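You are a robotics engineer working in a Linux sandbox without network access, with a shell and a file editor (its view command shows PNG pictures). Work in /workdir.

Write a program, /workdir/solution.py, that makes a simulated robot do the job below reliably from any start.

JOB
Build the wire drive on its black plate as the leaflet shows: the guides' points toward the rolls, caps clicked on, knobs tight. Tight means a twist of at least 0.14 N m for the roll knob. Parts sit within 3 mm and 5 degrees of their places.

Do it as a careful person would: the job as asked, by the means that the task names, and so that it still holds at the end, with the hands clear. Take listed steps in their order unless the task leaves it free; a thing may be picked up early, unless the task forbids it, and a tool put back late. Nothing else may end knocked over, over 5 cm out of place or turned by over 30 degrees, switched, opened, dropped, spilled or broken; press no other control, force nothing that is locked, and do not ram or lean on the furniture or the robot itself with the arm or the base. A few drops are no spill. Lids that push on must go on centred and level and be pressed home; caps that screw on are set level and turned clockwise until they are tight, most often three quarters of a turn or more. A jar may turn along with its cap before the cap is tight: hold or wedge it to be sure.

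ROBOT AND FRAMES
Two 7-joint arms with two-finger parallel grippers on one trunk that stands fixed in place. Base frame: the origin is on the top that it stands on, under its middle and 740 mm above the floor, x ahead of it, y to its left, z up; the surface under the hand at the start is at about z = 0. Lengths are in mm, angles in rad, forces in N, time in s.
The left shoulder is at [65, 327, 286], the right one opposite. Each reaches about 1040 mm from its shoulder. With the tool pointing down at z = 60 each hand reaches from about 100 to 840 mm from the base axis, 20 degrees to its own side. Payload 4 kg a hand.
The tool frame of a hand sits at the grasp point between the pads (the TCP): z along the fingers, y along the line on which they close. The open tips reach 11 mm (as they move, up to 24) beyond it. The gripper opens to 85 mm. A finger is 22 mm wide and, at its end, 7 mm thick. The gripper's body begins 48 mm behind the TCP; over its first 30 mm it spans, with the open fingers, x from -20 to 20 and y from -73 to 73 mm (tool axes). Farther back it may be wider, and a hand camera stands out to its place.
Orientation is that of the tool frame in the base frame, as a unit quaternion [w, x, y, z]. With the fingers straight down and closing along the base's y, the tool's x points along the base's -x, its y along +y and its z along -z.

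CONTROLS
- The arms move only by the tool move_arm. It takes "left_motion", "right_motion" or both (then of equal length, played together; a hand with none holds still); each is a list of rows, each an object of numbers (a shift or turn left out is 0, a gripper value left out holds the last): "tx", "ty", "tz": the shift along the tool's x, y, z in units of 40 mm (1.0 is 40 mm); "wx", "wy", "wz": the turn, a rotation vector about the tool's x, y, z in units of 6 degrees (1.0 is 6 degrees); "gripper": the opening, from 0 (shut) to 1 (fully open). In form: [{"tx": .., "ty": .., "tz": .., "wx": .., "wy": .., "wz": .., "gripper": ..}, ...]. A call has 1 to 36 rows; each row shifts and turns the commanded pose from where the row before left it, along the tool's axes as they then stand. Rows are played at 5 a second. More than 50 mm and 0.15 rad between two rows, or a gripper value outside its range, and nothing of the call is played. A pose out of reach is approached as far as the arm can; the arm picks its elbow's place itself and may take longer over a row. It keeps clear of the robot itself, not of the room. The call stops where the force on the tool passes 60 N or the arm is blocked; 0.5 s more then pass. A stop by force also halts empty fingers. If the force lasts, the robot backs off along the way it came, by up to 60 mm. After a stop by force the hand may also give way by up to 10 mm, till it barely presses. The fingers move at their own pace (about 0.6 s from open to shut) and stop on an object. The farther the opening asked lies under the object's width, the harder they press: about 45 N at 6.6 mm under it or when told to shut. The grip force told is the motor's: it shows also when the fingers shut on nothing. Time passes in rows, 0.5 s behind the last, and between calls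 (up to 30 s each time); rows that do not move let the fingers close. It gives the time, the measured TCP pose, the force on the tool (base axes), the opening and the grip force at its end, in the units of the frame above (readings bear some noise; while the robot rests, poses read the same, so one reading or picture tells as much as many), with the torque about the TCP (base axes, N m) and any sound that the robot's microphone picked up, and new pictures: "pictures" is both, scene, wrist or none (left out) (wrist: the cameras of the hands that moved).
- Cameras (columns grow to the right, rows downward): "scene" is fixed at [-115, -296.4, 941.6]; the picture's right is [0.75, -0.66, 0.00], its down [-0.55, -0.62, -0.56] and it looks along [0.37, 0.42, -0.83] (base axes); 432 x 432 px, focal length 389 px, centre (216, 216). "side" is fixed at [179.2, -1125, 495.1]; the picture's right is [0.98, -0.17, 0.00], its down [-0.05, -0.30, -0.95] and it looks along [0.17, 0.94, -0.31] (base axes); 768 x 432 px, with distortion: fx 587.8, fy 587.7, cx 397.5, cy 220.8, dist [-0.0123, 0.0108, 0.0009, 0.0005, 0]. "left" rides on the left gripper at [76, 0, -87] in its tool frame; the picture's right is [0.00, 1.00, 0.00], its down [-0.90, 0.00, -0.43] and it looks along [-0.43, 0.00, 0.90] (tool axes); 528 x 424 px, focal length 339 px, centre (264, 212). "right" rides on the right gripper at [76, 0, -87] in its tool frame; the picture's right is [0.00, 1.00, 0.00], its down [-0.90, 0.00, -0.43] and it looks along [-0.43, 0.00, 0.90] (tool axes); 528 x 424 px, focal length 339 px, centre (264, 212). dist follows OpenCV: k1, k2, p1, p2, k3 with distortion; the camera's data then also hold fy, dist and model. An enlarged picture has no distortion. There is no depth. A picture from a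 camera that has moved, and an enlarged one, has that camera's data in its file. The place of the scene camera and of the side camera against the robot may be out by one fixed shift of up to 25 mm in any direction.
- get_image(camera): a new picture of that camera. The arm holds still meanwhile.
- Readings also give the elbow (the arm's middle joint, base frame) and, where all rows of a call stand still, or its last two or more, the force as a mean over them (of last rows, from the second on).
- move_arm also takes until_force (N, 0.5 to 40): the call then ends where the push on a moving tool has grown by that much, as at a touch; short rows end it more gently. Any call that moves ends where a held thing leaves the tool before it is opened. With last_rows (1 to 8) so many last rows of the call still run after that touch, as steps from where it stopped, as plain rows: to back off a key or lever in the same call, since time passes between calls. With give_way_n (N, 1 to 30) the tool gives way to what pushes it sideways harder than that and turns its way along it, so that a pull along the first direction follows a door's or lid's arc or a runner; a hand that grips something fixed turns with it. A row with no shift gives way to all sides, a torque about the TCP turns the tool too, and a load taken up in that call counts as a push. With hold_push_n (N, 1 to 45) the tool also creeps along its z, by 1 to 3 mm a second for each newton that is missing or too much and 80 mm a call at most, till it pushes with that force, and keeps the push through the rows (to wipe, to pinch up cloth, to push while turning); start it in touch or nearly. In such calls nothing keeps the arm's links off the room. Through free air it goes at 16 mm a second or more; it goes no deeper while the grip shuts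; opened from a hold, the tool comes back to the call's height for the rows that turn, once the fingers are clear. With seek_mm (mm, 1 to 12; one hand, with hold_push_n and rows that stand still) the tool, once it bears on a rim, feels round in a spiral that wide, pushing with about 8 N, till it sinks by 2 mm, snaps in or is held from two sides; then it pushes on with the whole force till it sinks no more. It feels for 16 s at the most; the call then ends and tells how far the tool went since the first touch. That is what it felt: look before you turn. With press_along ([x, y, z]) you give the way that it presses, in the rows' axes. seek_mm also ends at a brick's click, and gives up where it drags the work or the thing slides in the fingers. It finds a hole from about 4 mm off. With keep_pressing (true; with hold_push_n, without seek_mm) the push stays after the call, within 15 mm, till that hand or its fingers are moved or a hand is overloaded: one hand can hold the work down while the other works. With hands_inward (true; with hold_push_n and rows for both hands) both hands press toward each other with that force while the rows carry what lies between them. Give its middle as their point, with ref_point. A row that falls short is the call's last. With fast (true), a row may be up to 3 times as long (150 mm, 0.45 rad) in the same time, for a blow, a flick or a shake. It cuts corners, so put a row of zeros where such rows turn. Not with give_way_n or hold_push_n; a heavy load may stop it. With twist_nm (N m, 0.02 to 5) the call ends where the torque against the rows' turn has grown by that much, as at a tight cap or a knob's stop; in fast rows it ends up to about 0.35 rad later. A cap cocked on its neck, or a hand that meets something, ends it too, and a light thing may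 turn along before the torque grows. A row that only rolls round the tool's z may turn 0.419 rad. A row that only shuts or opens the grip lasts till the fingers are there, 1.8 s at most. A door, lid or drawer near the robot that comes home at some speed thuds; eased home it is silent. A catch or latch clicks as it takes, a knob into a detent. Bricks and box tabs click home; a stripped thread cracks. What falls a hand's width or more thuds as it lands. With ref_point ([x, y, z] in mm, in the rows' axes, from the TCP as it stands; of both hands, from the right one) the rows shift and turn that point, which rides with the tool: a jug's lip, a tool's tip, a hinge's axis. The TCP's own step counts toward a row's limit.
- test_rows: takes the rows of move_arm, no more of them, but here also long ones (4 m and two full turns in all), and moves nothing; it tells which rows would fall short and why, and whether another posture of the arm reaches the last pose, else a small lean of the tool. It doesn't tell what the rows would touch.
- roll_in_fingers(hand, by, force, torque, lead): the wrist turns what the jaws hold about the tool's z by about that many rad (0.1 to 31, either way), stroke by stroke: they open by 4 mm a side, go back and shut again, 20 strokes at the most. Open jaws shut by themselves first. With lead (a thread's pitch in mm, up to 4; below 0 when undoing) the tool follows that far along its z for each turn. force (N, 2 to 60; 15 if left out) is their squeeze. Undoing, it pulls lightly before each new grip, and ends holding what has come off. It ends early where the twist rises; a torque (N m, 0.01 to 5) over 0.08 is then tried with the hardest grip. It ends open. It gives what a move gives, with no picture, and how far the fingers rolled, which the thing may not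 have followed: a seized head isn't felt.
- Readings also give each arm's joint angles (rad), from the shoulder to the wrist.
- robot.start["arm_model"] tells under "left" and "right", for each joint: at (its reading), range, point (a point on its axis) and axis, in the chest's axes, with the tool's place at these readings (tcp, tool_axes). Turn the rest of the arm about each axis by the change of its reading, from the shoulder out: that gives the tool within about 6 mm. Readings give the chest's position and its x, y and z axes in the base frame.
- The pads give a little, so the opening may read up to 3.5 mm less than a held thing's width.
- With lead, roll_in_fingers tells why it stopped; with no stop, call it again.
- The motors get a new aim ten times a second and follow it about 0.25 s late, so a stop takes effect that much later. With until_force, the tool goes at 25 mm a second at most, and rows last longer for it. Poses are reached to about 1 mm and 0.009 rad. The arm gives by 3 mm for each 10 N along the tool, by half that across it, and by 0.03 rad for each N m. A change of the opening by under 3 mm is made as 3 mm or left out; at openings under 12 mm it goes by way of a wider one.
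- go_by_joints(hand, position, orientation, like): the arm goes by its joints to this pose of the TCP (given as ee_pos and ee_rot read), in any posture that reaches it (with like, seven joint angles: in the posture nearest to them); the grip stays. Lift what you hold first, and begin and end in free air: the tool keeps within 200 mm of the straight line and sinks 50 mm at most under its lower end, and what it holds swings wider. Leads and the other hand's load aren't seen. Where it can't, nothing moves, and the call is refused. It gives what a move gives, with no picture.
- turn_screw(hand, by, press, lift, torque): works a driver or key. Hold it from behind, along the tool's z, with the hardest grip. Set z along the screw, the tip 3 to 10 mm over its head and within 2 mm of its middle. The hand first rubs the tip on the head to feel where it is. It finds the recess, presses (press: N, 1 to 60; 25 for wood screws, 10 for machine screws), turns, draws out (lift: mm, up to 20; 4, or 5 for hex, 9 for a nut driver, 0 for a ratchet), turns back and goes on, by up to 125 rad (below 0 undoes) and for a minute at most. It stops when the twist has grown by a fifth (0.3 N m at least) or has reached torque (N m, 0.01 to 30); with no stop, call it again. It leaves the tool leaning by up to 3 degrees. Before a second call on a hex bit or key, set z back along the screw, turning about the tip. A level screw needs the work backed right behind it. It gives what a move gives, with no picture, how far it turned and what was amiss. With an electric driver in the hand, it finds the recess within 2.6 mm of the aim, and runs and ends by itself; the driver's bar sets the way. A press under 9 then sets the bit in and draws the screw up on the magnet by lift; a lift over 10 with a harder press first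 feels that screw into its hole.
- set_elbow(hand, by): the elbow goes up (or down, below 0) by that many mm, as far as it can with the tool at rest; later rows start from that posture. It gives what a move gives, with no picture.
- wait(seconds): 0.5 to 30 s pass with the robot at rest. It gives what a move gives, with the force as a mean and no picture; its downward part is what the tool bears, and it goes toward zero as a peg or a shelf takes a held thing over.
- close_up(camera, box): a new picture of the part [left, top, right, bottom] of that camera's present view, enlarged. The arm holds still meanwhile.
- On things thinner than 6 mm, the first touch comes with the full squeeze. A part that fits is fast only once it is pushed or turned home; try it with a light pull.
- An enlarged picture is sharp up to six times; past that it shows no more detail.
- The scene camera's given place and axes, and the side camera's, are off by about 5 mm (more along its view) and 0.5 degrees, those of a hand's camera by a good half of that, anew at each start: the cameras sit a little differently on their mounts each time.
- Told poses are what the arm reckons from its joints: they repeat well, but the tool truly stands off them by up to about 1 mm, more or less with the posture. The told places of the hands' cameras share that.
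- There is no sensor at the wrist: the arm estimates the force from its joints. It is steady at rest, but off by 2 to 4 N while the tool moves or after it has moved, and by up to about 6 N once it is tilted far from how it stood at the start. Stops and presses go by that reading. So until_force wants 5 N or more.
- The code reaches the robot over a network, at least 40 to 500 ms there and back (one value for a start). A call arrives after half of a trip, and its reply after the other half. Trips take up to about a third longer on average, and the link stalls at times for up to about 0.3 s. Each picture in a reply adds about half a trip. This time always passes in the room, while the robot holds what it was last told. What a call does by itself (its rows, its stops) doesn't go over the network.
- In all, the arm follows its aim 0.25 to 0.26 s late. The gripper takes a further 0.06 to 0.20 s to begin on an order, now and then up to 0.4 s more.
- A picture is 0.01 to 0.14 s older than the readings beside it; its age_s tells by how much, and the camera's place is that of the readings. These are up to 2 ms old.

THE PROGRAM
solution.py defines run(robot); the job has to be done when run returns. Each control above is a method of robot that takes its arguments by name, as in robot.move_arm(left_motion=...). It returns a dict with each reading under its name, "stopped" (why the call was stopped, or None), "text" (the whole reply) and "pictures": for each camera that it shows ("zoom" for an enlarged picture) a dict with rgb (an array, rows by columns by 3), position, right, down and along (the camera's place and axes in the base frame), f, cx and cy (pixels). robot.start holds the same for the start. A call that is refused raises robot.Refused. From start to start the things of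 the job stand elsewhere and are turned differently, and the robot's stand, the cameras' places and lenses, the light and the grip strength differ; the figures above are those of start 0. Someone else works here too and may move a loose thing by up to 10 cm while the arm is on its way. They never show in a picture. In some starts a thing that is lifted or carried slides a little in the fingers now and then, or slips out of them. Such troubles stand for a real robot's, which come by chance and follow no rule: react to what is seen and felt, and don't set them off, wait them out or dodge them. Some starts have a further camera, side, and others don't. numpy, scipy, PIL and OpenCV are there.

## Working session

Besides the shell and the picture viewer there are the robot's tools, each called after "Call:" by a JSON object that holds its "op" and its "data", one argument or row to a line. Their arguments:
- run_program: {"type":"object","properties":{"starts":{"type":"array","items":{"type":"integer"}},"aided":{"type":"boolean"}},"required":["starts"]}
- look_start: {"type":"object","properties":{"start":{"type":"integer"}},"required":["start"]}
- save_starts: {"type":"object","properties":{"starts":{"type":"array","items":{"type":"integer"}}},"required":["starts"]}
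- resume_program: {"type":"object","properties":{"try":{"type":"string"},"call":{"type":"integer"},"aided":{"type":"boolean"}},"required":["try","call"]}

Start 0 reads:
t: 0.0
left_ee_pos: [418.2, 346.5, 312.1]
left_ee_rot: [0.001, 0.001, 1.0, 0.0]
left_wrist_force: [0.0, 0.0, 0.0]
left_torque: [0.0, 0.0, 0.0]
left_width: 85.0
left_grip_force: 0.0
left_joint angles: [2.077, -0.78, 1.274, 1.73, 0.744, 1.66, 2.313]
left_elbow: [210.0, 580.0, 588.9]
right_ee_pos: [450.7, -91.4, 300.6]
right_ee_rot: [0.0, 0.0, 1.0, 0.0]
right_wrist_force: [0.0, 0.0, 0.0]
right_torque: [0.0, 0.0, 0.0]
right_width: 85.0
right_grip_force: 0.1
right_joint angles: [0.216, 0.414, -0.503, 1.41, 0.199, 1.368, 2.419]
right_elbow: [224.1, -300.2, 672.2]
chest position: [0.0, -0.1, 285.5]
chest axes: [[1.0, 0.0, 0.0], [0.0, 1.0, 0.0], [0.0, 0.0, 1.0]]
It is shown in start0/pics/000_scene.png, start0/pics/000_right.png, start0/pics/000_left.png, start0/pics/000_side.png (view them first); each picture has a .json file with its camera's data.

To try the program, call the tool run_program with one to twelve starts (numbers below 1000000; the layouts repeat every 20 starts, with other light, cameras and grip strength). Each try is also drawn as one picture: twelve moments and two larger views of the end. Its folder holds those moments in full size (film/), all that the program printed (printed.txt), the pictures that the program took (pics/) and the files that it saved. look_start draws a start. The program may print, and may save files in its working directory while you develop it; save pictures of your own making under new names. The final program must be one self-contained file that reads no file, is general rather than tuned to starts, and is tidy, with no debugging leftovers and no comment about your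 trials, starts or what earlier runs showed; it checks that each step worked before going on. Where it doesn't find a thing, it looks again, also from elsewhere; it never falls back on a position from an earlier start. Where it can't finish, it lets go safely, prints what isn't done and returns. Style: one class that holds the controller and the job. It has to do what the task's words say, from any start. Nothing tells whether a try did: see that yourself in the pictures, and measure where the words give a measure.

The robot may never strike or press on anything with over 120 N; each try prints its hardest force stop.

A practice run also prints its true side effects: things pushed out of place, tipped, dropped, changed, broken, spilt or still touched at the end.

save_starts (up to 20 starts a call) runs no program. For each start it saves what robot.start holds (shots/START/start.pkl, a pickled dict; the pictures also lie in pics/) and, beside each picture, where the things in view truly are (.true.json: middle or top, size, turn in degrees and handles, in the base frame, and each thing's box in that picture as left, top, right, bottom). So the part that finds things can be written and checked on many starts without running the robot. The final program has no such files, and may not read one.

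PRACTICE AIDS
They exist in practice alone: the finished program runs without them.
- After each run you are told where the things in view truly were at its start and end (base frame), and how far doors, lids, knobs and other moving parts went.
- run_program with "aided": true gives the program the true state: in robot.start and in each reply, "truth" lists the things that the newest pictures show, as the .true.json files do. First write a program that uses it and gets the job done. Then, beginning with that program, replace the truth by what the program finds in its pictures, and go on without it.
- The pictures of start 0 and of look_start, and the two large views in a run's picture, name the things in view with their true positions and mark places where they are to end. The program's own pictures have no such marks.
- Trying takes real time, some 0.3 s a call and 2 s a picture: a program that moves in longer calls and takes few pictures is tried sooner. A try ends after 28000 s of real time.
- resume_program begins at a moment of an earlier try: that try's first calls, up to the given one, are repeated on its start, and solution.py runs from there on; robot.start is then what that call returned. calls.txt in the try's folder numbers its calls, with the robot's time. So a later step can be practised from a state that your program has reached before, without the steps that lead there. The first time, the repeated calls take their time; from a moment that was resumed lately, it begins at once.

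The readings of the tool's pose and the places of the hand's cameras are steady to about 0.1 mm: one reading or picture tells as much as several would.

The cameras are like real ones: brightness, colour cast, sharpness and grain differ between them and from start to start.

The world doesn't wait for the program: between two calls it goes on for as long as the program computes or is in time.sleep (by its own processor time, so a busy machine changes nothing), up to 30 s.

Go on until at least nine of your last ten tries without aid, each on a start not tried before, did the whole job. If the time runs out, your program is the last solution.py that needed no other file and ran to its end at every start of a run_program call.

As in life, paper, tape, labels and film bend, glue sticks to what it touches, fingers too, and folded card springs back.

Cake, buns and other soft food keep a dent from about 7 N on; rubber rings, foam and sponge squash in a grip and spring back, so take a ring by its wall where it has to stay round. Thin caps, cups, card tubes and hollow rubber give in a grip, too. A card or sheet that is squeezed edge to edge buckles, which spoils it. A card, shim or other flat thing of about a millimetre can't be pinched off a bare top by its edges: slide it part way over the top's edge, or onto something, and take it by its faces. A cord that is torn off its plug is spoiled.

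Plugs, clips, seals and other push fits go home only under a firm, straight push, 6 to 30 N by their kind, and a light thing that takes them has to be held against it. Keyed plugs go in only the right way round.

```bash
cd /workdir; ls -laR . | head -60; nproc; free -g; python3 --version
```

```text
.:
total 16
drwxr-xr-x  4 agent agent 4096 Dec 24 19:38 .
drwxr-xr-x 22 root  root  4096 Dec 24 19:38 ..
drwxr-xr-x  2 agent agent 4096 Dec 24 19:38 pics
drwxr-xr-x  3 agent agent 4096 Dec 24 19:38 start0

./pics:
total 8
drwxr-xr-x 2 agent agent 4096 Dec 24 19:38 .
drwxr-xr-x 4 agent agent 4096 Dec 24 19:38 ..

./start0:
total 12
drwxr-xr-x 3 agent agent 4096 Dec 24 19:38 .
drwxr-xr-x 4 agent agent 4096 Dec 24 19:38 ..
drwxr-xr-x 2 agent agent 4096 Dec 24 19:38 pics

./start0/pics:
total 1312
drwxr-xr-x 2 agent agent   4096 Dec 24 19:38 .
drwxr-xr-x 3 agent agent   4096 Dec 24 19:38 ..
-rw-r--r-- 1 agent agent    192 Jan  1  1970 000_left.json
-rw-r--r-- 1 agent agent 297175 Jan  1  1970 000_left.png
-rw-r--r-- 1 agent agent    188 Jan  1  1970 000_right.json
-rw-r--r-- 1 agent agent 311568 Jan  1  1970 000_right.png
-rw-r--r-- 1 agent agent    196 Jan  1  1970 000_scene.json
-rw-r--r-- 1 agent agent 310896 Jan  1  1970 000_scene.png
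-rw-r--r-- 1 agent agent    274 Jan  1  1970 000_side.json
-rw-r--r-- 1 agent agent 390230 Jan  1  1970 000_side.png
2
               total        used        free      shared  buff/cache   available
Mem:               3           0           3           0           0           3
Swap:              0           0           0
Python 3.13.15
```

View /workdir/start0/pics/000_scene.png

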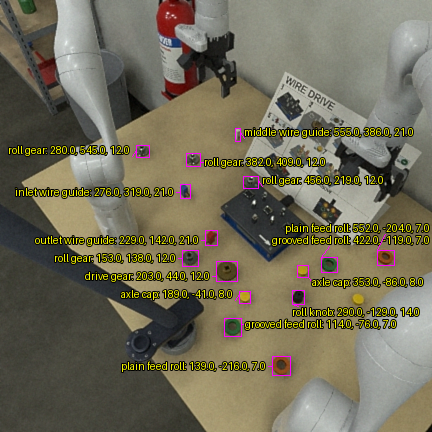

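View /workdir/start0/pics/000_right.png

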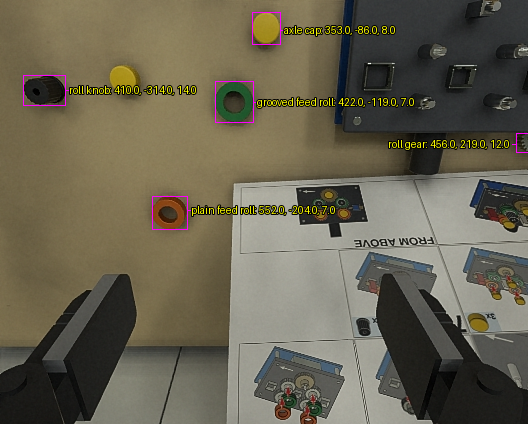

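View /workdir/start0/pics/000_left.png

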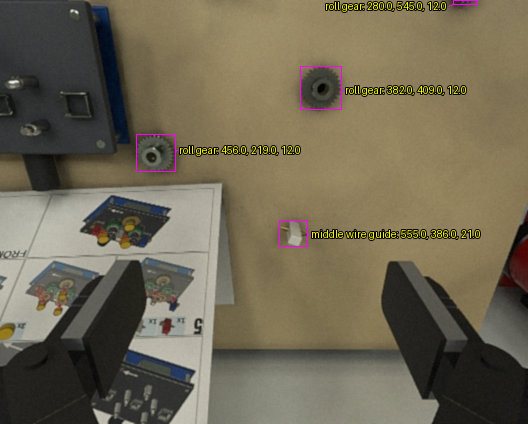

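View /workdir/start0/pics/000_side.png

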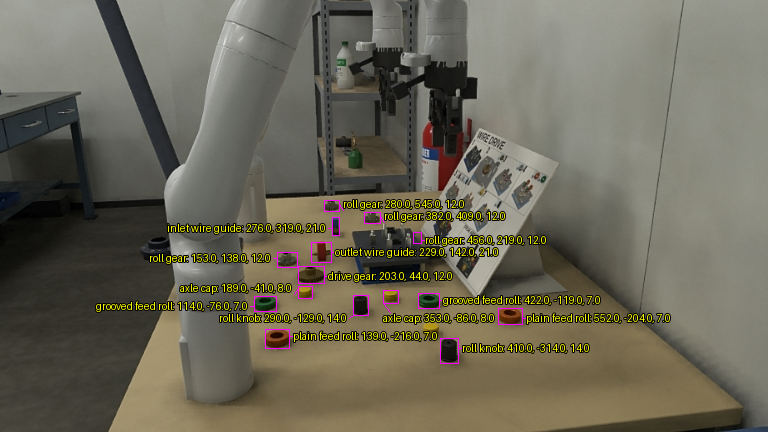

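Call:
{"op": "save_starts", "data": {
  "starts": [0,1,2,3,4,5,6,7,8,9,10,11,12,13,14,15,16,17,18,19]
}}

```text
shots/0: start.pkl, pics/000_scene.true.json, pics/000_right.true.json, pics/000_left.true.json, pics/000_side.true.json
shots/1: start.pkl, pics/000_scene.true.json, pics/000_right.true.json, pics/000_left.true.json, pics/000_side.true.json
shots/2: start.pkl, pics/000_scene.true.json, pics/000_right.true.json, pics/000_left.true.json, pics/000_side.true.json
shots/3: start.pkl, pics/000_scene.true.json, pics/000_right.true.json, pics/000_left.true.json, pics/000_side.true.json
shots/4: start.pkl, pics/000_scene.true.json, pics/000_right.true.json, pics/000_left.true.json, pics/000_side.true.json
shots/5: start.pkl, pics/000_scene.true.json, pics/000_right.true.json, pics/000_left.true.json, pics/000_side.true.json
shots/6: start.pkl, pics/000_scene.true.json, pics/000_right.true.json, pics/000_left.true.json, pics/000_side.true.json
shots/7: start.pkl, pics/000_scene.true.json, pics/000_right.true.json, pics/000_left.true.json, pics/000_side.true.json
shots/8: start.pkl, pics/000_scene.true.json, pics/000_right.true.json, pics/000_left.true.json, pics/000_side.true.json
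shots/9: start.pkl, pics/000_scene.true.json, pics/000_right.true.json, pics/000_left.true.json, pics/000_side.true.json
shots/10: start.pkl, pics/000_scene.true.json, pics/000_right.true.json, pics/000_left.true.json, pics/000_side.true.json
shots/11: start.pkl, pics/000_scene.true.json, pics/000_right.true.json, pics/000_left.true.json, pics/000_side.true.json
shots/12: start.pkl, pics/000_scene.true.json, pics/000_right.true.json, pics/000_left.true.json, pics/000_side.true.json
shots/13: start.pkl, pics/000_scene.true.json, pics/000_right.true.json, pics/000_left.true.json, pics/000_side.true.json
shots/14: start.pkl, pics/000_scene.true.json, pics/000_right.true.json, pics/000_left.true.json, pics/000_side.true.json
shots/15: start.pkl, pics/000_scene.true.json, pics/000_right.true.json, pics/000_left.true.json, pics/000_side.true.json
shots/16: start.pkl, pics/000_scene.true.json, pics/000_right.true.json, pics/000_left.true.json, pics/000_side.true.json
shots/17: start.pkl, pics/000_scene.true.json, pics/000_right.true.json, pics/000_left.true.json, pics/000_side.true.json
shots/18: start.pkl, pics/000_scene.true.json, pics/000_right.true.json, pics/000_left.true.json, pics/000_side.true.json
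shots/19: start.pkl, pics/000_scene.true.json, pics/000_right.true.json, pics/000_left.true.json, pics/000_side.true.json
```

```bash
cd /workdir; cat start0/pics/*.json; pip list 2>/dev/null
```

```text
{"position": [342.1, 345.8, 398.6], "right": [0.0003, 1.0, -0.0002], "down": [0.9019, -0.0002, 0.432], "along": [0.432, -0.0003, -0.9019], "f": 338.6, "cx": 264.0, "cy": 212.0, "age_s": 0.013}{"position": [373.8, -92.2, 387.4], "right": [-0.0005, 1.0, 0.0001], "down": [0.9028, 0.0004, 0.43], "along": [0.43, 0.0002, -0.9028], "f": 338.6, "cx": 264.0, "cy": 212.0, "age_s": 0.044}{"position": [-115.0, -296.4, 941.6], "right": [0.7507, -0.6606, 0.0], "down": [-0.5486, -0.6234, -0.5571], "along": [0.368, 0.4182, -0.8304], "f": 388.9, "cx": 216.0, "cy": 216.0, "age_s": 0.071}{"position": [179.2, -1125.0, 495.1], "right": [0.9848, -0.1738, 0.0], "down": [-0.0535, -0.3034, -0.9514], "along": [0.1653, 0.9369, -0.308], "f": 587.8, "cx": 397.5, "cy": 220.8, "fy": 587.7, "dist": [-0.0123, 0.0108, 0.0009, 0.0005, 0], "model": "radial", "age_s": 0.051}
```

```bash
cd /workdir; mkdir -p dev; cat > dev/mont.py <<'E'
import cv2,numpy as np,sys
def montage(ims,cols,scale=1):
    ims=[cv2.resize(i,None,fx=scale,fy=scale,interpolation=cv2.INTER_AREA if scale<1 else cv2.INTER_CUBIC) for i in ims]
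    h=max(i.shape[0] for i in ims);w=max(i.shape[1] for i in ims)
    rows=(len(ims)+cols-1)//cols
    M=np.zeros((rows*h,cols*w,3),np.uint8)
    for k,i in enumerate(ims):
        M[k//cols*h:k//cols*h+i.shape[0],k%cols*w:k%cols*w+i.shape[1]]=i
    return M
if __name__=='__main__':
    out=sys.argv[1];cols=int(sys.argv[2]);sc=float(sys.argv[3])
    cv2.imwrite(out,montage([cv2.imread(f) for f in sys.argv[4:]],cols,sc))
E
python3 dev/mont.py dev/m1.png 4 1 $(for i in 0 1 2 3 4 5 6 7 8 9 10 11; do echo shots/$i/pics/000_scene.png; done)
python3 dev/mont.py dev/m2.png 4 1 $(for i in 12 13 14 15 16 17 18 19; do echo shots/$i/pics/000_scene.png; done)
python3 - <<'E'
import json,pickle
for s in range(20):
    t=json.load(open(f'shots/{s}/pics/000_scene.true.json'))['things']
    d=pickle.load(open(f'shots/{s}/start.pkl','rb'))
    print(s,d['left_ee_pos'],d['right_ee_pos'],d['chest position'],list(d['pictures']), d['pictures']['scene']['position'],d['pictures']['scene']['f'],d['pictures']['right']['f'],d['pictures']['right']['rgb'].shape)
    print('   ',[(x['name'].replace(' wire guide','').replace(' feed roll',''),*map(int,x['centre'][:2])) for x in t])
E
```

```text
0 [418.2, 346.5, 312.1] [450.7, -91.4, 300.6] [0.0, -0.1, 285.5] ['scene', 'right', 'left', 'side'] [-115.  -296.4  941.6] 388.9 338.6 (424, 528, 3)
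    [('drive gear', 203, 44), ('roll gear', 382, 409), ('grooved', 422, -119), ('roll gear', 280, 545), ('grooved', 114, -76), ('roll gear', 153, 138), ('plain', 552, -204), ('roll gear', 456, 219), ('plain', 139, -216), ('inlet', 276, 319), ('middle', 555, 386), ('outlet', 229, 142), ('roll knob', 290, -129), ('roll knob', 410, -314), ('axle cap', 353, -86), ('axle cap', 189, -41)]
1 [543.7, 317.5, 274.6] [366.5, -86.3, 338.2] [0.1, 0.0, 285.8] ['scene', 'right', 'left', 'side'] [  551.2 -1412.5  1123.2] 593.5 338.6 (424, 528, 3)
    [('drive gear', 375, 172), ('roll gear', 156, 290), ('grooved', 198, -281), ('roll gear', 577, 263), ('grooved', 460, -233), ('roll gear', 468, 144), ('plain', 510, -411), ('roll gear', 165, -40), ('plain', 394, -241), ('inlet', 220, 402), ('middle', 376, 397), ('outlet', 267, 315), ('roll knob', 264, 112), ('roll knob', 461, 71), ('axle cap', 303, -244), ('axle cap', 301, -189)]
2 [492.0, 231.0, 294.9] [479.3, -255.9, 305.1] [0.0, -0.1, 285.9] ['scene', 'right', 'left', 'side'] [ 45.4 476.5 910.7] 484.8 338.6 (424, 528, 3)
    [('drive gear', 502, 17), ('roll gear', 166, -52), ('grooved', 284, -251), ('roll gear', 360, 258), ('grooved', 204, -322), ('roll gear', 330, 162), ('plain', 514, -134), ('roll gear', 510, 110), ('plain', 515, -389), ('inlet', 562, 312), ('middle', 430, 93), ('outlet', 282, -13), ('roll knob', 253, -74), ('roll knob', 268, -318), ('axle cap', 220, -174), ('axle cap', 249, -388)]
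3 [467.9, 276.1, 352.4] [372.5, -51.7, 295.0] [-0.1, -0.1, 285.8] ['scene', 'right', 'left', 'side'] [336.6 746.6 937.6] 505.5 338.6 (424, 528, 3)
    [('drive gear', 282, 385), ('roll gear', 127, 84), ('grooved', 187, -85), ('roll gear', 282, 293), ('grooved', 305, -238), ('roll gear', 400, 398), ('plain', 396, -207), ('roll gear', 289, 528), ('plain', 292, -72), ('inlet', 168, 235), ('middle', 472, 511), ('outlet', 571, 435), ('roll knob', 545, -245), ('roll knob', 141, -160), ('axle cap', 399, -43), ('axle cap', 302, -172)]
4 [430.7, 162.6, 292.4] [457.3, -295.4, 309.7] [-0.0, -0.0, 285.6] ['scene', 'right', 'left', 'side'] [626.4 389.4 867.2] 462.8 338.6 (424, 528, 3)
    [('drive gear', 310, 277), ('roll gear', 257, -164), ('grooved', 207, -246), ('roll gear', 266, 109), ('grooved', 409, -163), ('roll gear', 249, 42), ('plain', 514, -339), ('roll gear', 154, 302), ('plain', 392, -308), ('inlet', 327, 142), ('middle', 392, 130), ('outlet', 466, 33), ('roll knob', 276, -241), ('roll knob', 494, -66), ('axle cap', 258, -344), ('axle cap', 449, -249)]
5 [474.1, 265.6, 319.6] [443.1, -123.1, 319.6] [-0.0, 0.1, 285.6] ['scene', 'right', 'left', 'side'] [ 200.4 1036.7  967.8] 545.0 338.6 (424, 528, 3)
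    [('drive gear', 110, 174), ('roll gear', 357, 376), ('grooved', 192, -128), ('roll gear', 360, 293), ('grooved', 455, -99), ('roll gear', 123, -38), ('plain', 186, 85), ('roll gear', 227, 401), ('plain', 460, -311), ('inlet', 187, 18), ('middle', 572, 350), ('outlet', 428, 250), ('roll knob', 254, -272), ('roll knob', 432, 95), ('axle cap', 290, -175), ('axle cap', 434, -193)]
6 [378.0, 262.3, 340.4] [365.9, -87.8, 334.1] [-0.1, 0.2, 285.7] ['scene', 'right', 'left', 'side'] [-178.   449.3  972.7] 464.1 338.6 (424, 528, 3)
    [('drive gear', 287, 296), ('roll gear', 142, 373), ('grooved', 294, -361), ('roll gear', 110, 58), ('grooved', 182, -135), ('roll gear', 259, 402), ('plain', 136, -39), ('roll gear', 410, 197), ('plain', 223, 34), ('inlet', 487, 337), ('middle', 319, 187), ('outlet', 516, 425), ('roll knob', 436, 137), ('roll knob', 363, -160), ('axle cap', 224, -254), ('axle cap', 374, -239)]
7 [394.7, 236.5, 340.7] [433.8, -152.4, 286.2] [-0.0, 0.0, 285.8] ['scene', 'right', 'left', 'side'] [-340.2 -609.6 1194.8] 590.6 338.6 (424, 528, 3)
    [('drive gear', 303, 230), ('roll gear', 218, 206), ('grooved', 373, -114), ('roll gear', 424, 345), ('grooved', 283, -93), ('roll gear', 190, 422), ('plain', 114, 38), ('roll gear', 248, 334), ('plain', 385, -283), ('inlet', 141, 155), ('middle', 183, 348), ('outlet', 408, 72), ('roll knob', 169, -135), ('roll knob', 88, -56), ('axle cap', 284, -158), ('axle cap', 346, -402)]
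8 [446.2, 310.3, 332.5] [377.0, -3.4, 350.4] [0.1, -0.2, 285.8] ['scene', 'right', 'left', 'side'] [  628.2 -1002.8   916.5] 593.5 338.6 (424, 528, 3)
    [('drive gear', 552, 403), ('roll gear', 450, 232), ('grooved', 261, -25), ('roll gear', 224, 128), ('grooved', 473, -294), ('roll gear', 322, 483), ('plain', 481, -182), ('roll gear', 624, 519), ('plain', 185, -87), ('inlet', 325, 311), ('middle', 306, 252), ('outlet', 160, 391), ('roll knob', 485, 140), ('roll knob', 426, -357), ('axle cap', 346, -348), ('axle cap', 513, 41)]
9 [426.8, 171.3, 334.1] [434.1, -151.8, 318.8] [-0.1, -0.1, 285.7] ['scene', 'right', 'left', 'side'] [ 106.7 -790.1  641.3] 412.7 338.6 (424, 528, 3)
    [('drive gear', 298, 284), ('roll gear', 266, -218), ('grooved', 292, -300), ('roll gear', 227, 255), ('grooved', 516, -34), ('roll gear', 622, 301), ('plain', 232, -47), ('roll gear', 275, 75), ('plain', 513, -384), ('inlet', 211, 110), ('middle', 466, 342), ('outlet', 148, 345), ('roll knob', 379, -223), ('roll knob', 312, -137), ('axle cap', 205, -386), ('axle cap', 455, -245)]
10 [434.4, 151.8, 304.0] [439.3, -135.7, 308.0] [-0.3, -0.1, 285.7] ['scene', 'right', 'left', 'side'] [ 323.1 -772.8  749.6] 420.6 338.6 (424, 528, 3)
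    [('drive gear', 343, 213), ('roll gear', 171, 84), ('grooved', 145, 7), ('roll gear', 421, 283), ('grooved', 233, -432), ('roll gear', 422, 82), ('plain', 153, -117), ('roll gear', 265, 149), ('plain', 52, -110), ('inlet', 288, 285), ('middle', 233, 367), ('outlet', 161, 170), ('roll knob', 408, -459), ('roll knob', 204, 8), ('axle cap', 251, -178), ('axle cap', 164, -189)]
11 [402.1, 223.5, 343.4] [420.5, -187.1, 333.0] [-0.1, 0.1, 285.7] ['scene', 'right', 'left', 'side'] [621.5 609.6 828.7] 430.1 338.6 (424, 528, 3)
    [('drive gear', 459, 327), ('roll gear', 490, 34), ('grooved', 306, -175), ('roll gear', 475, 436), ('grooved', 514, -242), ('roll gear', 361, 377), ('plain', 386, -219), ('roll gear', 362, 158), ('plain', 283, -368), ('inlet', 207, 241), ('middle', 223, 83), ('outlet', 91, 198), ('roll knob', 506, -331), ('roll knob', 442, -223), ('axle cap', 382, -420), ('axle cap', 451, -381)]
12 [436.9, 143.4, 293.6] [432.2, -156.7, 298.3] [-0.0, 0.1, 285.8] ['scene', 'right', 'left', 'side'] [ 662.7 -460.3  960. ] 419.8 338.6 (424, 528, 3)
    [('drive gear', 243, 56), ('roll gear', 500, 318), ('grooved', 261, -144), ('roll gear', 274, 171), ('grooved', 437, -289), ('roll gear', 485, 82), ('plain', 132, -237), ('roll gear', 417, 174), ('plain', 186, -392), ('inlet', 533, 381), ('middle', 433, 255), ('outlet', 409, 324), ('roll knob', 308, -295), ('roll knob', 342, -469), ('axle cap', 587, -356), ('axle cap', 374, -168)]
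13 [470.9, 343.6, 344.4] [365.8, -88.4, 379.3] [0.0, -0.0, 285.9] ['scene', 'right', 'left', 'side'] [ 653.  -472.2  769.4] 472.9 338.6 (424, 528, 3)
    [('drive gear', 330, 348), ('roll gear', 313, 501), ('grooved', 279, -139), ('roll gear', 547, 270), ('grooved', 349, -143), ('roll gear', 251, 26), ('plain', 166, -252), ('roll gear', 156, 91), ('plain', 389, -245), ('inlet', 458, 242), ('middle', 401, 482), ('outlet', 272, 232), ('roll knob', 449, -57), ('roll knob', 487, -206), ('axle cap', 127, -74), ('axle cap', 254, -39)]
14 [458.1, 41.3, 383.3] [460.0, -290.9, 293.3] [-0.1, -0.1, 285.9] ['scene', 'right', 'left', 'side'] [ -631.8 -1054.2  1291. ] 593.5 338.6 (424, 528, 3)
    [('drive gear', 342, 186), ('roll gear', 242, 59), ('grooved', 116, -230), ('roll gear', 107, 7), ('grooved', 147, -146), ('roll gear', 206, 245), ('plain', 355, -401), ('roll gear', 338, 94), ('plain', 283, -370), ('inlet', 374, 324), ('middle', 27, 106), ('outlet', 255, 160), ('roll knob', 251, -254), ('roll knob', 183, -236), ('axle cap', 469, -401), ('axle cap', 302, -254)]
15 [392.7, 238.9, 355.4] [441.9, -127.0, 340.5] [-0.1, -0.2, 285.7] ['scene', 'right', 'left', 'side'] [ -684.5 -1023.3  1095.3] 593.5 338.6 (424, 528, 3)
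    [('drive gear', 558, 266), ('roll gear', 251, 97), ('grooved', 261, -215), ('roll gear', 437, 423), ('grooved', 189, -299), ('plain', 187, -61), ('roll gear', 232, 16), ('plain', 377, -213), ('inlet', 381, 172), ('middle', 307, 160), ('outlet', 337, 239), ('roll knob', 197, -196), ('roll knob', 482, -265), ('axle cap', 213, -425), ('axle cap', 352, -355), ('axle cap', 361, -302)]
16 [436.2, 146.3, 283.6] [424.5, -175.3, 310.3] [0.1, 0.0, 285.8] ['scene', 'right', 'left', 'side'] [  407.3 -1358.4  1074.1] 593.5 338.6 (424, 528, 3)
    [('drive gear', 542, 197), ('roll gear', 410, 218), ('grooved', 130, -144), ('roll gear', 186, 47), ('grooved', 272, -306), ('roll gear', 486, 297), ('plain', 214, -121), ('roll gear', 345, 387), ('plain', 420, -247), ('inlet', 280, 421), ('middle', 372, 316), ('outlet', 609, 295), ('roll knob', 491, -200), ('roll knob', 486, -119), ('axle cap', 269, -200), ('axle cap', 220, -376)]
17 [453.3, 78.7, 311.7] [469.8, -414.8, 277.8] [0.1, 0.1, 285.8] ['scene', 'right', 'left', 'side'] [-751.2 -979.7 1254.7] 593.5 338.6 (424, 528, 3)
    [('drive gear', 143, 166), ('roll gear', 409, 38), ('grooved', 191, -187), ('roll gear', 156, 326), ('grooved', 133, 17), ('roll gear', 370, 295), ('plain', 157, -448), ('roll gear', 345, 207), ('plain', 136, -117), ('inlet', 251, 245), ('middle', 184, 92), ('outlet', 291, 377), ('roll knob', 476, -296), ('roll knob', 393, -76), ('axle cap', 261, -237), ('axle cap', 334, -473)]
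18 [451.7, 83.3, 300.8] [433.4, -328.5, 315.3] [-0.0, 0.0, 285.8] ['scene', 'right', 'left', 'side'] [-85.7 426.9 958.9] 513.7 338.6 (424, 528, 3)
    [('drive gear', 334, 112), ('roll gear', 396, 357), ('grooved', 487, -150), ('roll gear', 127, 85), ('grooved', 154, -268), ('roll gear', 284, 225), ('plain', 199, -111), ('roll gear', 137, 224), ('plain', 397, -486), ('inlet', 450, 54), ('middle', 483, 143), ('outlet', 493, -80), ('roll knob', 352, -297), ('roll knob', 148, -402), ('axle cap', 174, -181), ('axle cap', 423, -334)]
19 [543.0, -28.0, 305.0] [413.6, -509.7, 318.2] [0.1, 0.1, 285.8] ['scene', 'right', 'left', 'side'] [-162.3  294.7  963.4] 461.4 338.6 (424, 528, 3)
    [('drive gear', 376, 247), ('roll gear', 221, 244), ('grooved', 155, -129), ('roll gear', 253, 80), ('grooved', 242, -539), ('roll gear', 338, 63), ('plain', 224, -323), ('roll gear', 124, 89), ('plain', 81, -82), ('inlet', 133, 11), ('middle', 270, 129), ('outlet', 99, 188), ('roll knob', 153, -387), ('roll knob', 478, -416), ('axle cap', 104, -204), ('axle cap', 302, -409)]
```

View /workdir/dev/m1.png

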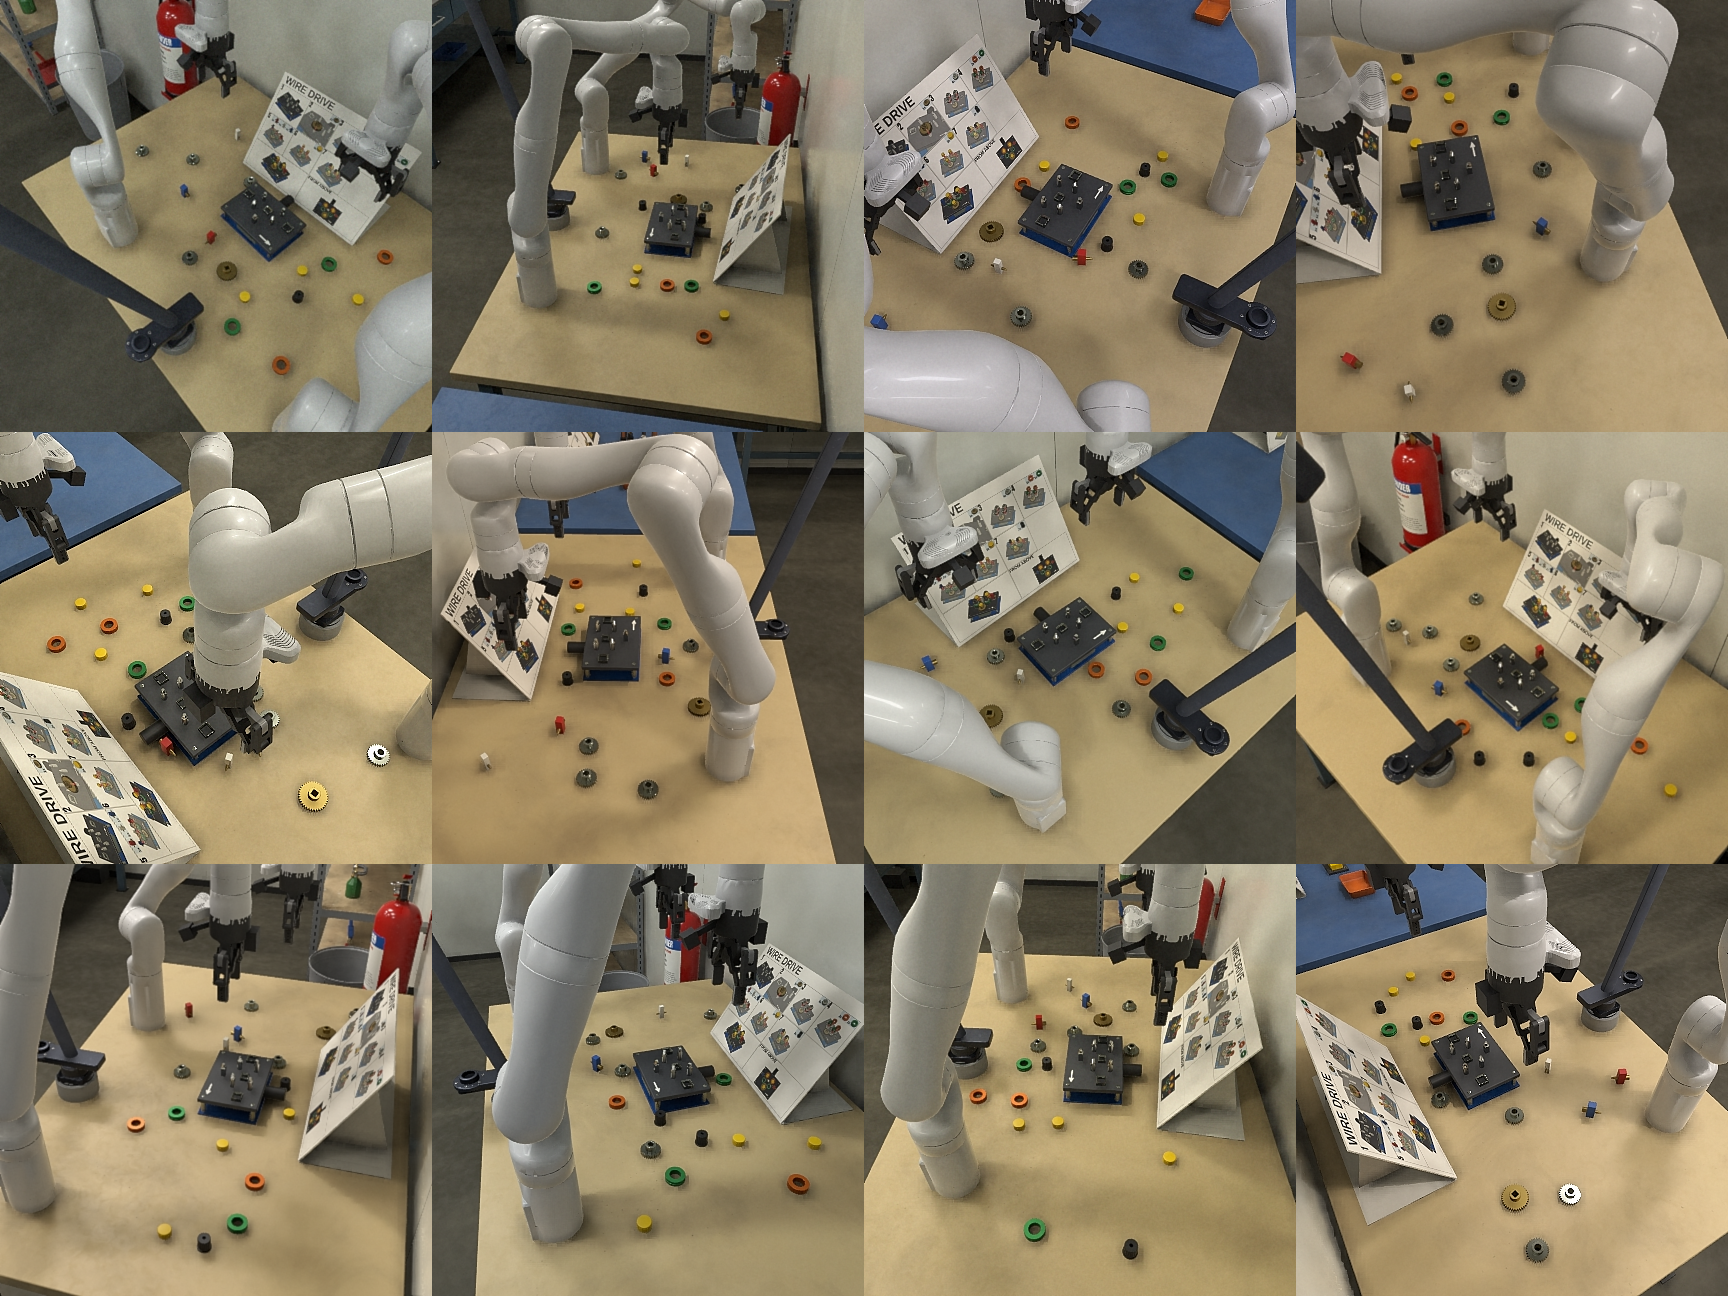

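View /workdir/dev/m2.png

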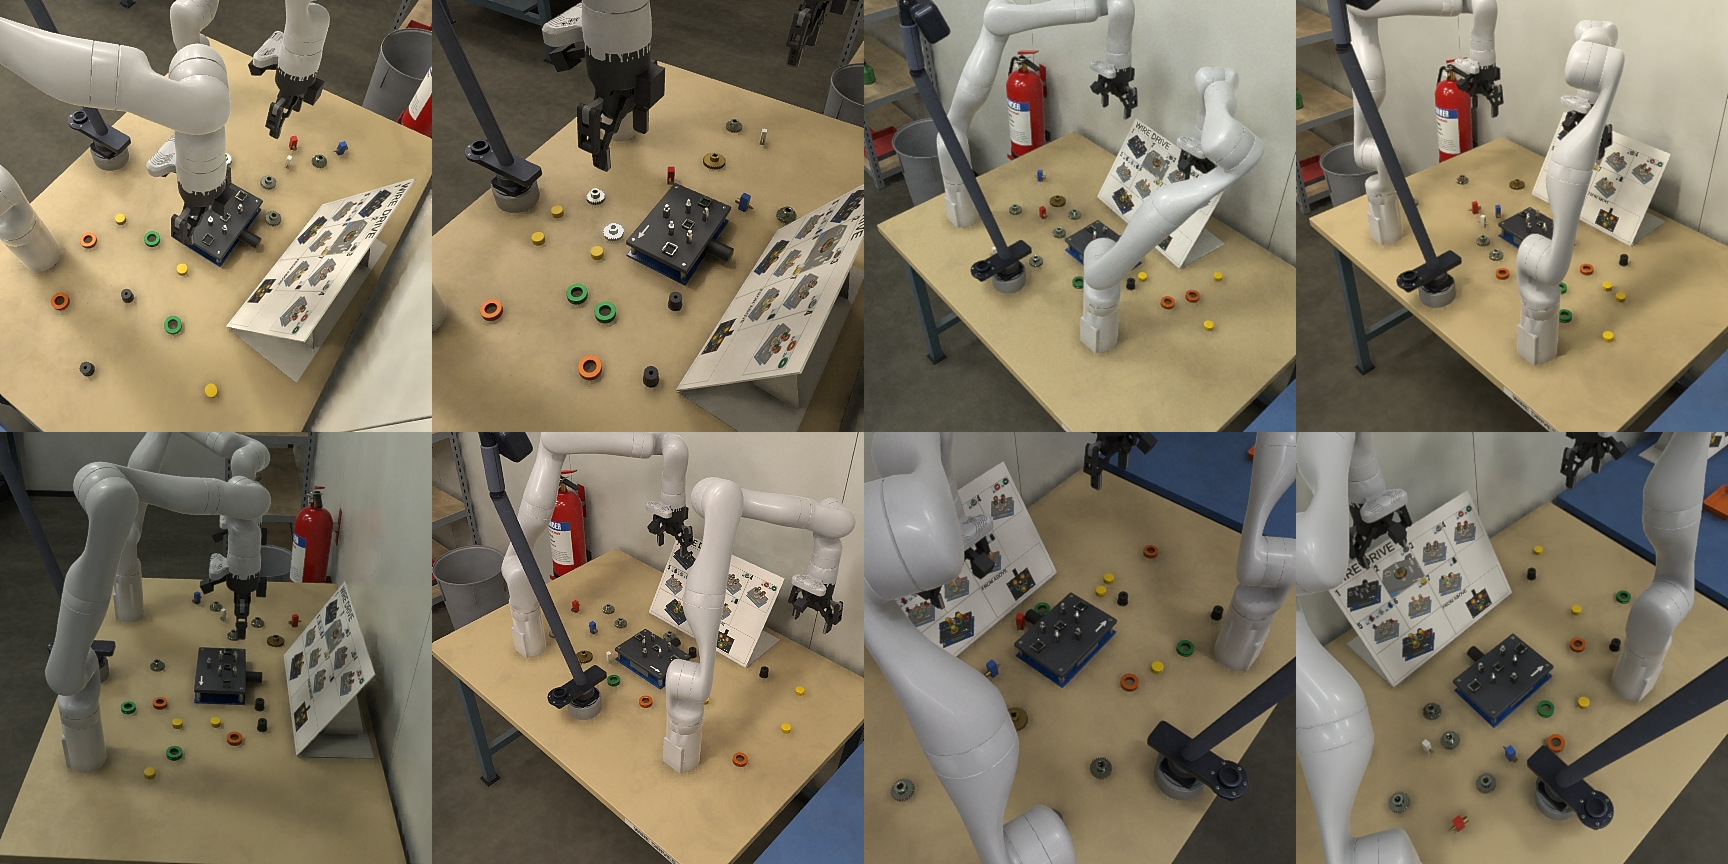

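```bash
cd /workdir; cat > dev/base.py <<'E'
import numpy as np, cv2, pickle
from scipy.spatial.transform import Rotation as Rot
DOWN=np.diag([-1.,1,-1])
def Rz(a): return Rot.from_rotvec([0,0,a]).as_matrix()
def Ry(a): return Rot.from_rotvec([0,a,0]).as_matrix()
class B:
    def __init__(s,robot):
        s.r=robot; s.last=robot.start
    def pose(s,h):
        q=s.last[h+'_ee_rot']
        return np.array(s.last[h+'_ee_pos'],float),Rot.from_quat([q[1],q[2],q[3],q[0]]).as_matrix()
    def rows(s,p0,R0,p1,R1,step=45,turn=0.14):
        rv=Rot.from_matrix(R0.T@R1).as_rotvec()
        n=int(max(1,np.ceil(np.linalg.norm(p1-p0)/step),np.ceil(np.linalg.norm(rv)/turn)))
        out=[];R=R0
        for i in range(n):
            d=R.T@(p1-p0)/n/40; w=np.degrees(rv/n)/6
            out.append(dict(tx=d[0],ty=d[1],tz=d[2],wx=w[0],wy=w[1],wz=w[2]))
            R=R@Rot.from_rotvec(rv/n).as_matrix()
        return [{k:float(v) for k,v in r.items()} for r in out]
    def go(s,h,p,R,grip=None,step=45,**kw):
        p0,R0=s.pose(h)
        rows=s.rows(p0,R0,np.array(p,float),R,step)
        if grip is not None:
            for r in rows: r['gripper']=grip/85
        for i in range(0,len(rows),36):
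            s.last=s.r.move_arm(**{h+'_motion':rows[i:i+36]},**kw)
        if s.last['stopped']: print('STOP',s.last['stopped'])
        return s.last
    def save(s,name,pic):
        cv2.imwrite(name+'.png',pic['rgb'][:,:,::-1])
        pickle.dump(pic,open(name+'.pkl','wb'))
E
cat dev/base.py > solution.py; cat >> solution.py <<'E'
def run(robot):
    b=B(robot)
    print(robot.start.get('truth'))
    r=b.go('right',[400,30,330],Ry(-np.radians(32))@DOWN,pictures='wrist')
    print(r['text'])
    print(r.keys())
    for j in range(3):
        for i in range(3):
            z=robot.close_up(camera='right',box=[i*176,j*141,i*176+176,j*141+141])
    print(z['text']); print({k:(v if k!='rgb' else v.shape) for k,v in z['pictures']['zoom'].items()})
    r=b.go('right',[370,70,200],Ry(np.radians(25))@DOWN,pictures='wrist')
    print(r['text'])
    z=robot.close_up(camera='right',box=[132,106,396,318])
    z=robot.close_up(camera='right',box=[0,0,528,424])
    print({k:(v if k!='rgb' else v.shape) for k,v in z['pictures']['zoom'].items()})
    r=b.go('right',[300,70,140],Ry(np.radians(-25))@DOWN,pictures='wrist')
    print(r['text'])
    z=robot.close_up(camera='right',box=[132,106,396,318])
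E
```

```text
(no output)
```

Call:
{"op": "run_program", "data": {
  "starts": [0],
  "aided": true
}}

```text
start 0: the program ran to its end; ended at 11 s after 15 calls; force stops 0; side effects: none; picture: runs/002_start0/film.png
truly, at the start (base frame, mm): drive gear middle [203.0, 44.0, 12.0], turned 70.0 degrees; roll gear middle [382.0, 409.0, 12.0], turned -43.0 degrees; grooved feed roll middle [422.0, -119.0, 7.0], turned 32.0 degrees; roll gear middle [280.0, 545.0, 12.0], turned 132.0 degrees; grooved feed roll middle [114.0, -76.0, 7.0], turned -138.0 degrees; roll gear middle [153.0, 138.0, 12.0], turned 49.0 degrees; plain feed roll middle [552.0, -204.0, 7.0], turned 137.0 degrees; roll gear middle [456.0, 219.0, 12.0], turned 84.0 degrees; plain feed roll middle [139.0, -216.0, 7.0], turned 78.0 degrees; inlet wire guide middle [276.0, 319.0, 21.0], turned 89.0 degrees; middle wire guide middle [555.0, 386.0, 21.0], turned 71.0 degrees; outlet wire guide middle [229.0, 142.0, 21.0], turned -172.0 degrees; roll knob middle [290.0, -129.0, 14.0], turned -48.0 degrees; roll knob middle [410.0, -314.0, 14.0], turned 60.0 degrees; axle cap middle [353.0, -86.0, 8.0], turned -173.0 degrees; axle cap middle [189.0, -41.0, 8.0], turned -24.0 degrees
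truly, at the end (base frame, mm): drive gear middle [203.0, 44.0, 12.0], turned 70.0 degrees; roll gear middle [382.0, 409.0, 12.0], turned -43.0 degrees; grooved feed roll middle [422.0, -119.0, 7.0], turned 32.0 degrees; roll gear middle [280.0, 545.0, 12.0], turned 132.0 degrees; grooved feed roll middle [114.0, -76.0, 7.0], turned -138.0 degrees; roll gear middle [153.0, 138.0, 12.0], turned 49.0 degrees; plain feed roll middle [552.0, -204.0, 7.0], turned 137.0 degrees; roll gear middle [456.0, 219.0, 12.0], turned 84.0 degrees; plain feed roll middle [139.0, -216.0, 7.0], turned 78.0 degrees; inlet wire guide middle [276.0, 319.0, 21.0], turned 89.0 degrees; middle wire guide middle [555.0, 386.0, 21.0], turned 71.0 degrees; outlet wire guide middle [229.0, 142.0, 21.0], turned -172.0 degrees; roll knob middle [290.0, -129.0, 14.0], turned -48.0 degrees; roll knob middle [410.0, -314.0, 14.0], turned 60.0 degrees; axle cap middle [353.0, -86.0, 8.0], turned -173.0 degrees; axle cap middle [189.0, -41.0, 8.0], turned -24.0 degrees
.0], [0.0, 1.0, 0.0], [0.0, 0.0, 1.0]]
dict_keys(['stopped', 'text', 't', 'left_ee_pos', 'left_ee_rot', 'left_wrist_force', 'left_torque', 'left_width', 'left_grip_force', 'left_joint angles', 'left_elbow', 'right_ee_pos', 'right_ee_rot', 'right_wrist_force', 'right_torque', 'right_width', 'right_grip_force', 'right_joint angles', 'right_elbow', "right joints allow a turn about the tool's z of", 'chest position', 'chest axes', 'truth', 'pictures'])
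3.00 times; it has an f, cx and cy of its own
{'position': array([288.9,  29. , 363.4]), 'right': array([-0.0033,  1.    ,  0.0029]), 'down': array([ 5.386e-01, -7.000e-04,  8.426e-01]), 'along': array([ 0.8425,  0.0044, -0.5385]), 'f': 1015.8, 'cx': -264.0, 'cy': -209.5, 'age_s': 0.044, 'rgb': (424, 528, 3)}
t: 7.3
left_ee_pos: [418.2, 346.5, 312.1]
left_ee_rot: [0.002, 0.001, 1.0, 0.0]
left_wrist_force: [0.2, 0.1, 0.2]
left_torque: [0.02, 0.0, 0.06]
left_width: 85.0
left_grip_force: 0.0
left_joint angles: [2.077, -0.78, 1.274, 1.73, 0.744, 1.66, 2.313]
left_elbow: [210.0, 580.0, 588.9]
right_ee_pos: [370.8, 70.2, 200.2]
right_ee_rot: [-0.216, 0.0, 0.976, -0.001]
right_wrist_force: [-1.3, 2.1, 0.5]
right_torque: [-0.16, -0.19, -0.02]
right_width: 85.0
right_grip_force: 0.0
right_joint angles: [0.539, 0.833, -0.435, 1.1, -0.014, 1.545, 2.258]
right_elbow: [329.1, -176.0, 570.8]
right joints allow a turn about the tool's z of: [5.934, -1.396]
chest position: [0.0, -0.1, 285.5]
chest axes: [[1.0, 0.0, 0.0], [0.0, 1.0, 0.0], [0.0, 0.0, 1.0]]
{'position': array([338. ,  69.7, 310.4]), 'right': array([-0.0023,  1.    , -0.0049]), 'down': array([1.    , 0.0023, 0.0089]), 'along': array([ 0.0089, -0.0049, -0.9999]), 'f': 338.6, 'cx': 264.0, 'cy': 212.0, 'age_s': 0.035, 'rgb': (424, 528, 3)}
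t: 10.3
left_ee_pos: [418.2, 346.4, 312.0]
left_ee_rot: [0.001, 0.001, 1.0, 0.0]
left_wrist_force: [0.2, 0.0, 0.2]
left_torque: [0.0, -0.01, 0.06]
left_width: 85.0
left_grip_force: 0.1
left_joint angles: [2.079, -0.78, 1.276, 1.73, 0.744, 1.66, 2.314]
left_elbow: [210.0, 580.0, 588.9]
right_ee_pos: [299.5, 69.2, 139.6]
right_ee_rot: [0.217, 0.001, 0.976, 0.001]
right_wrist_force: [1.9, 0.1, -0.4]
right_torque: [0.05, 0.21, -0.08]
right_width: 85.0
right_grip_force: 0.1
right_joint angles: [1.375, 0.504, 0.101, 1.906, 0.599, 0.698, 1.389]
right_elbow: [105.0, -131.1, 654.0]
right joints allow a turn about the tool's z of: [3.84, -1.92]
chest position: [0.0, -0.1, 285.5]
chest axes: [[1.0, 0.0, 0.0], [0.0, 1.0, 0.0], [0.0, 0.0, 1.0]]
```

```bash
cd /workdir; ls -R runs/002_start0; head -c 3000 runs/002_start0/printed.txt | tail -c 500; cat runs/002_start0/calls.txt; python3 - <<'E'
import cv2,glob,numpy as np
fs=sorted(glob.glob('runs/002_start0/pics/*zoom*.png'));print(fs)
ims=[cv2.imread(f) for f in fs[:9]]
M=np.vstack([np.hstack(ims[3*j:3*j+3]) for j in range(3)])[::-1,::-1]
cv2.imwrite('dev/m1.png',M)
E
```

```text
runs/002_start0:
calls.txt
film
film.png
pics
printed.txt
solution.py

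runs/002_start0/film:
00_0s.png
01_0s.png
02_0s.png
03_7s.png
04_7s.png
05_7s.png
06_7s.png
07_7s.png
08_7s.png
09_11s.png
10_11s.png
11_11s.png

runs/002_start0/pics:
000_left.json
000_left.png
000_right.json
000_right.png
000_scene.json
000_scene.png
000_side.json
000_side.png
001_right.json
001_right.png
002_zoom.json
002_zoom.png
003_zoom.json
003_zoom.png
004_zoom.json
004_zoom.png
005_zoom.json
005_zoom.png
006_zoom.json
006_zoom.png
007_zoom.json
007_zoom.png
008_zoom.json
008_zoom.png
009_zoom.json
009_zoom.png
010_zoom.json
010_zoom.png
011_right.json
011_right.png
013_zoom.json
013_zoom.png
014_zoom.json
014_zoom.png
015_right.json
015_right.png
016_zoom.json
016_zoom.png
pos: [399.6, 29.7, 330.1]
right_ee_rot: [0.275, 0.001, 0.962, 0.001]
right_wrist_force: [1.3, 0.7, -1.1]
right_torque: [-0.02, 0.0, -0.17]
right_width: 85.0
right_grip_force: 0.1
right_joint angles: [0.908, 0.262, -0.264, 1.642, 0.654, 1.094, 1.721]
right_elbow: [130.1, -249.1, 693.1]
right joints allow a turn about the tool's z of: [5.76, -1.396]
chest position: [0.0, -0.1, 285.5]
chest axes: [[1.0, 0.0, 0.0], [0.0, 1.0, 0.0], [0.0, 0.0, 1.0]]
dict_keys(['stopped', 'text', 't', 'left_ee_pos', '1 1.5 s move_arm
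2 1.8 s close_up
3 2.2 s close_up
4 2.5 s close_up
5 3.0 s close_up
6 3.3 s close_up
7 3.7 s close_up
8 4.0 s close_up
9 4.4 s close_up
10 4.8 s close_up
11 7.3 s move_arm
12 7.7 s close_up
13 8.0 s close_up
14 10.3 s move_arm
15 10.7 s close_up
['runs/002_start0/pics/002_zoom.png', 'runs/002_start0/pics/003_zoom.png', 'runs/002_start0/pics/004_zoom.png', 'runs/002_start0/pics/005_zoom.png', 'runs/002_start0/pics/006_zoom.png', 'runs/002_start0/pics/007_zoom.png', 'runs/002_start0/pics/008_zoom.png', 'runs/002_start0/pics/009_zoom.png', 'runs/002_start0/pics/010_zoom.png', 'runs/002_start0/pics/013_zoom.png', 'runs/002_start0/pics/014_zoom.png', 'runs/002_start0/pics/016_zoom.png']
```

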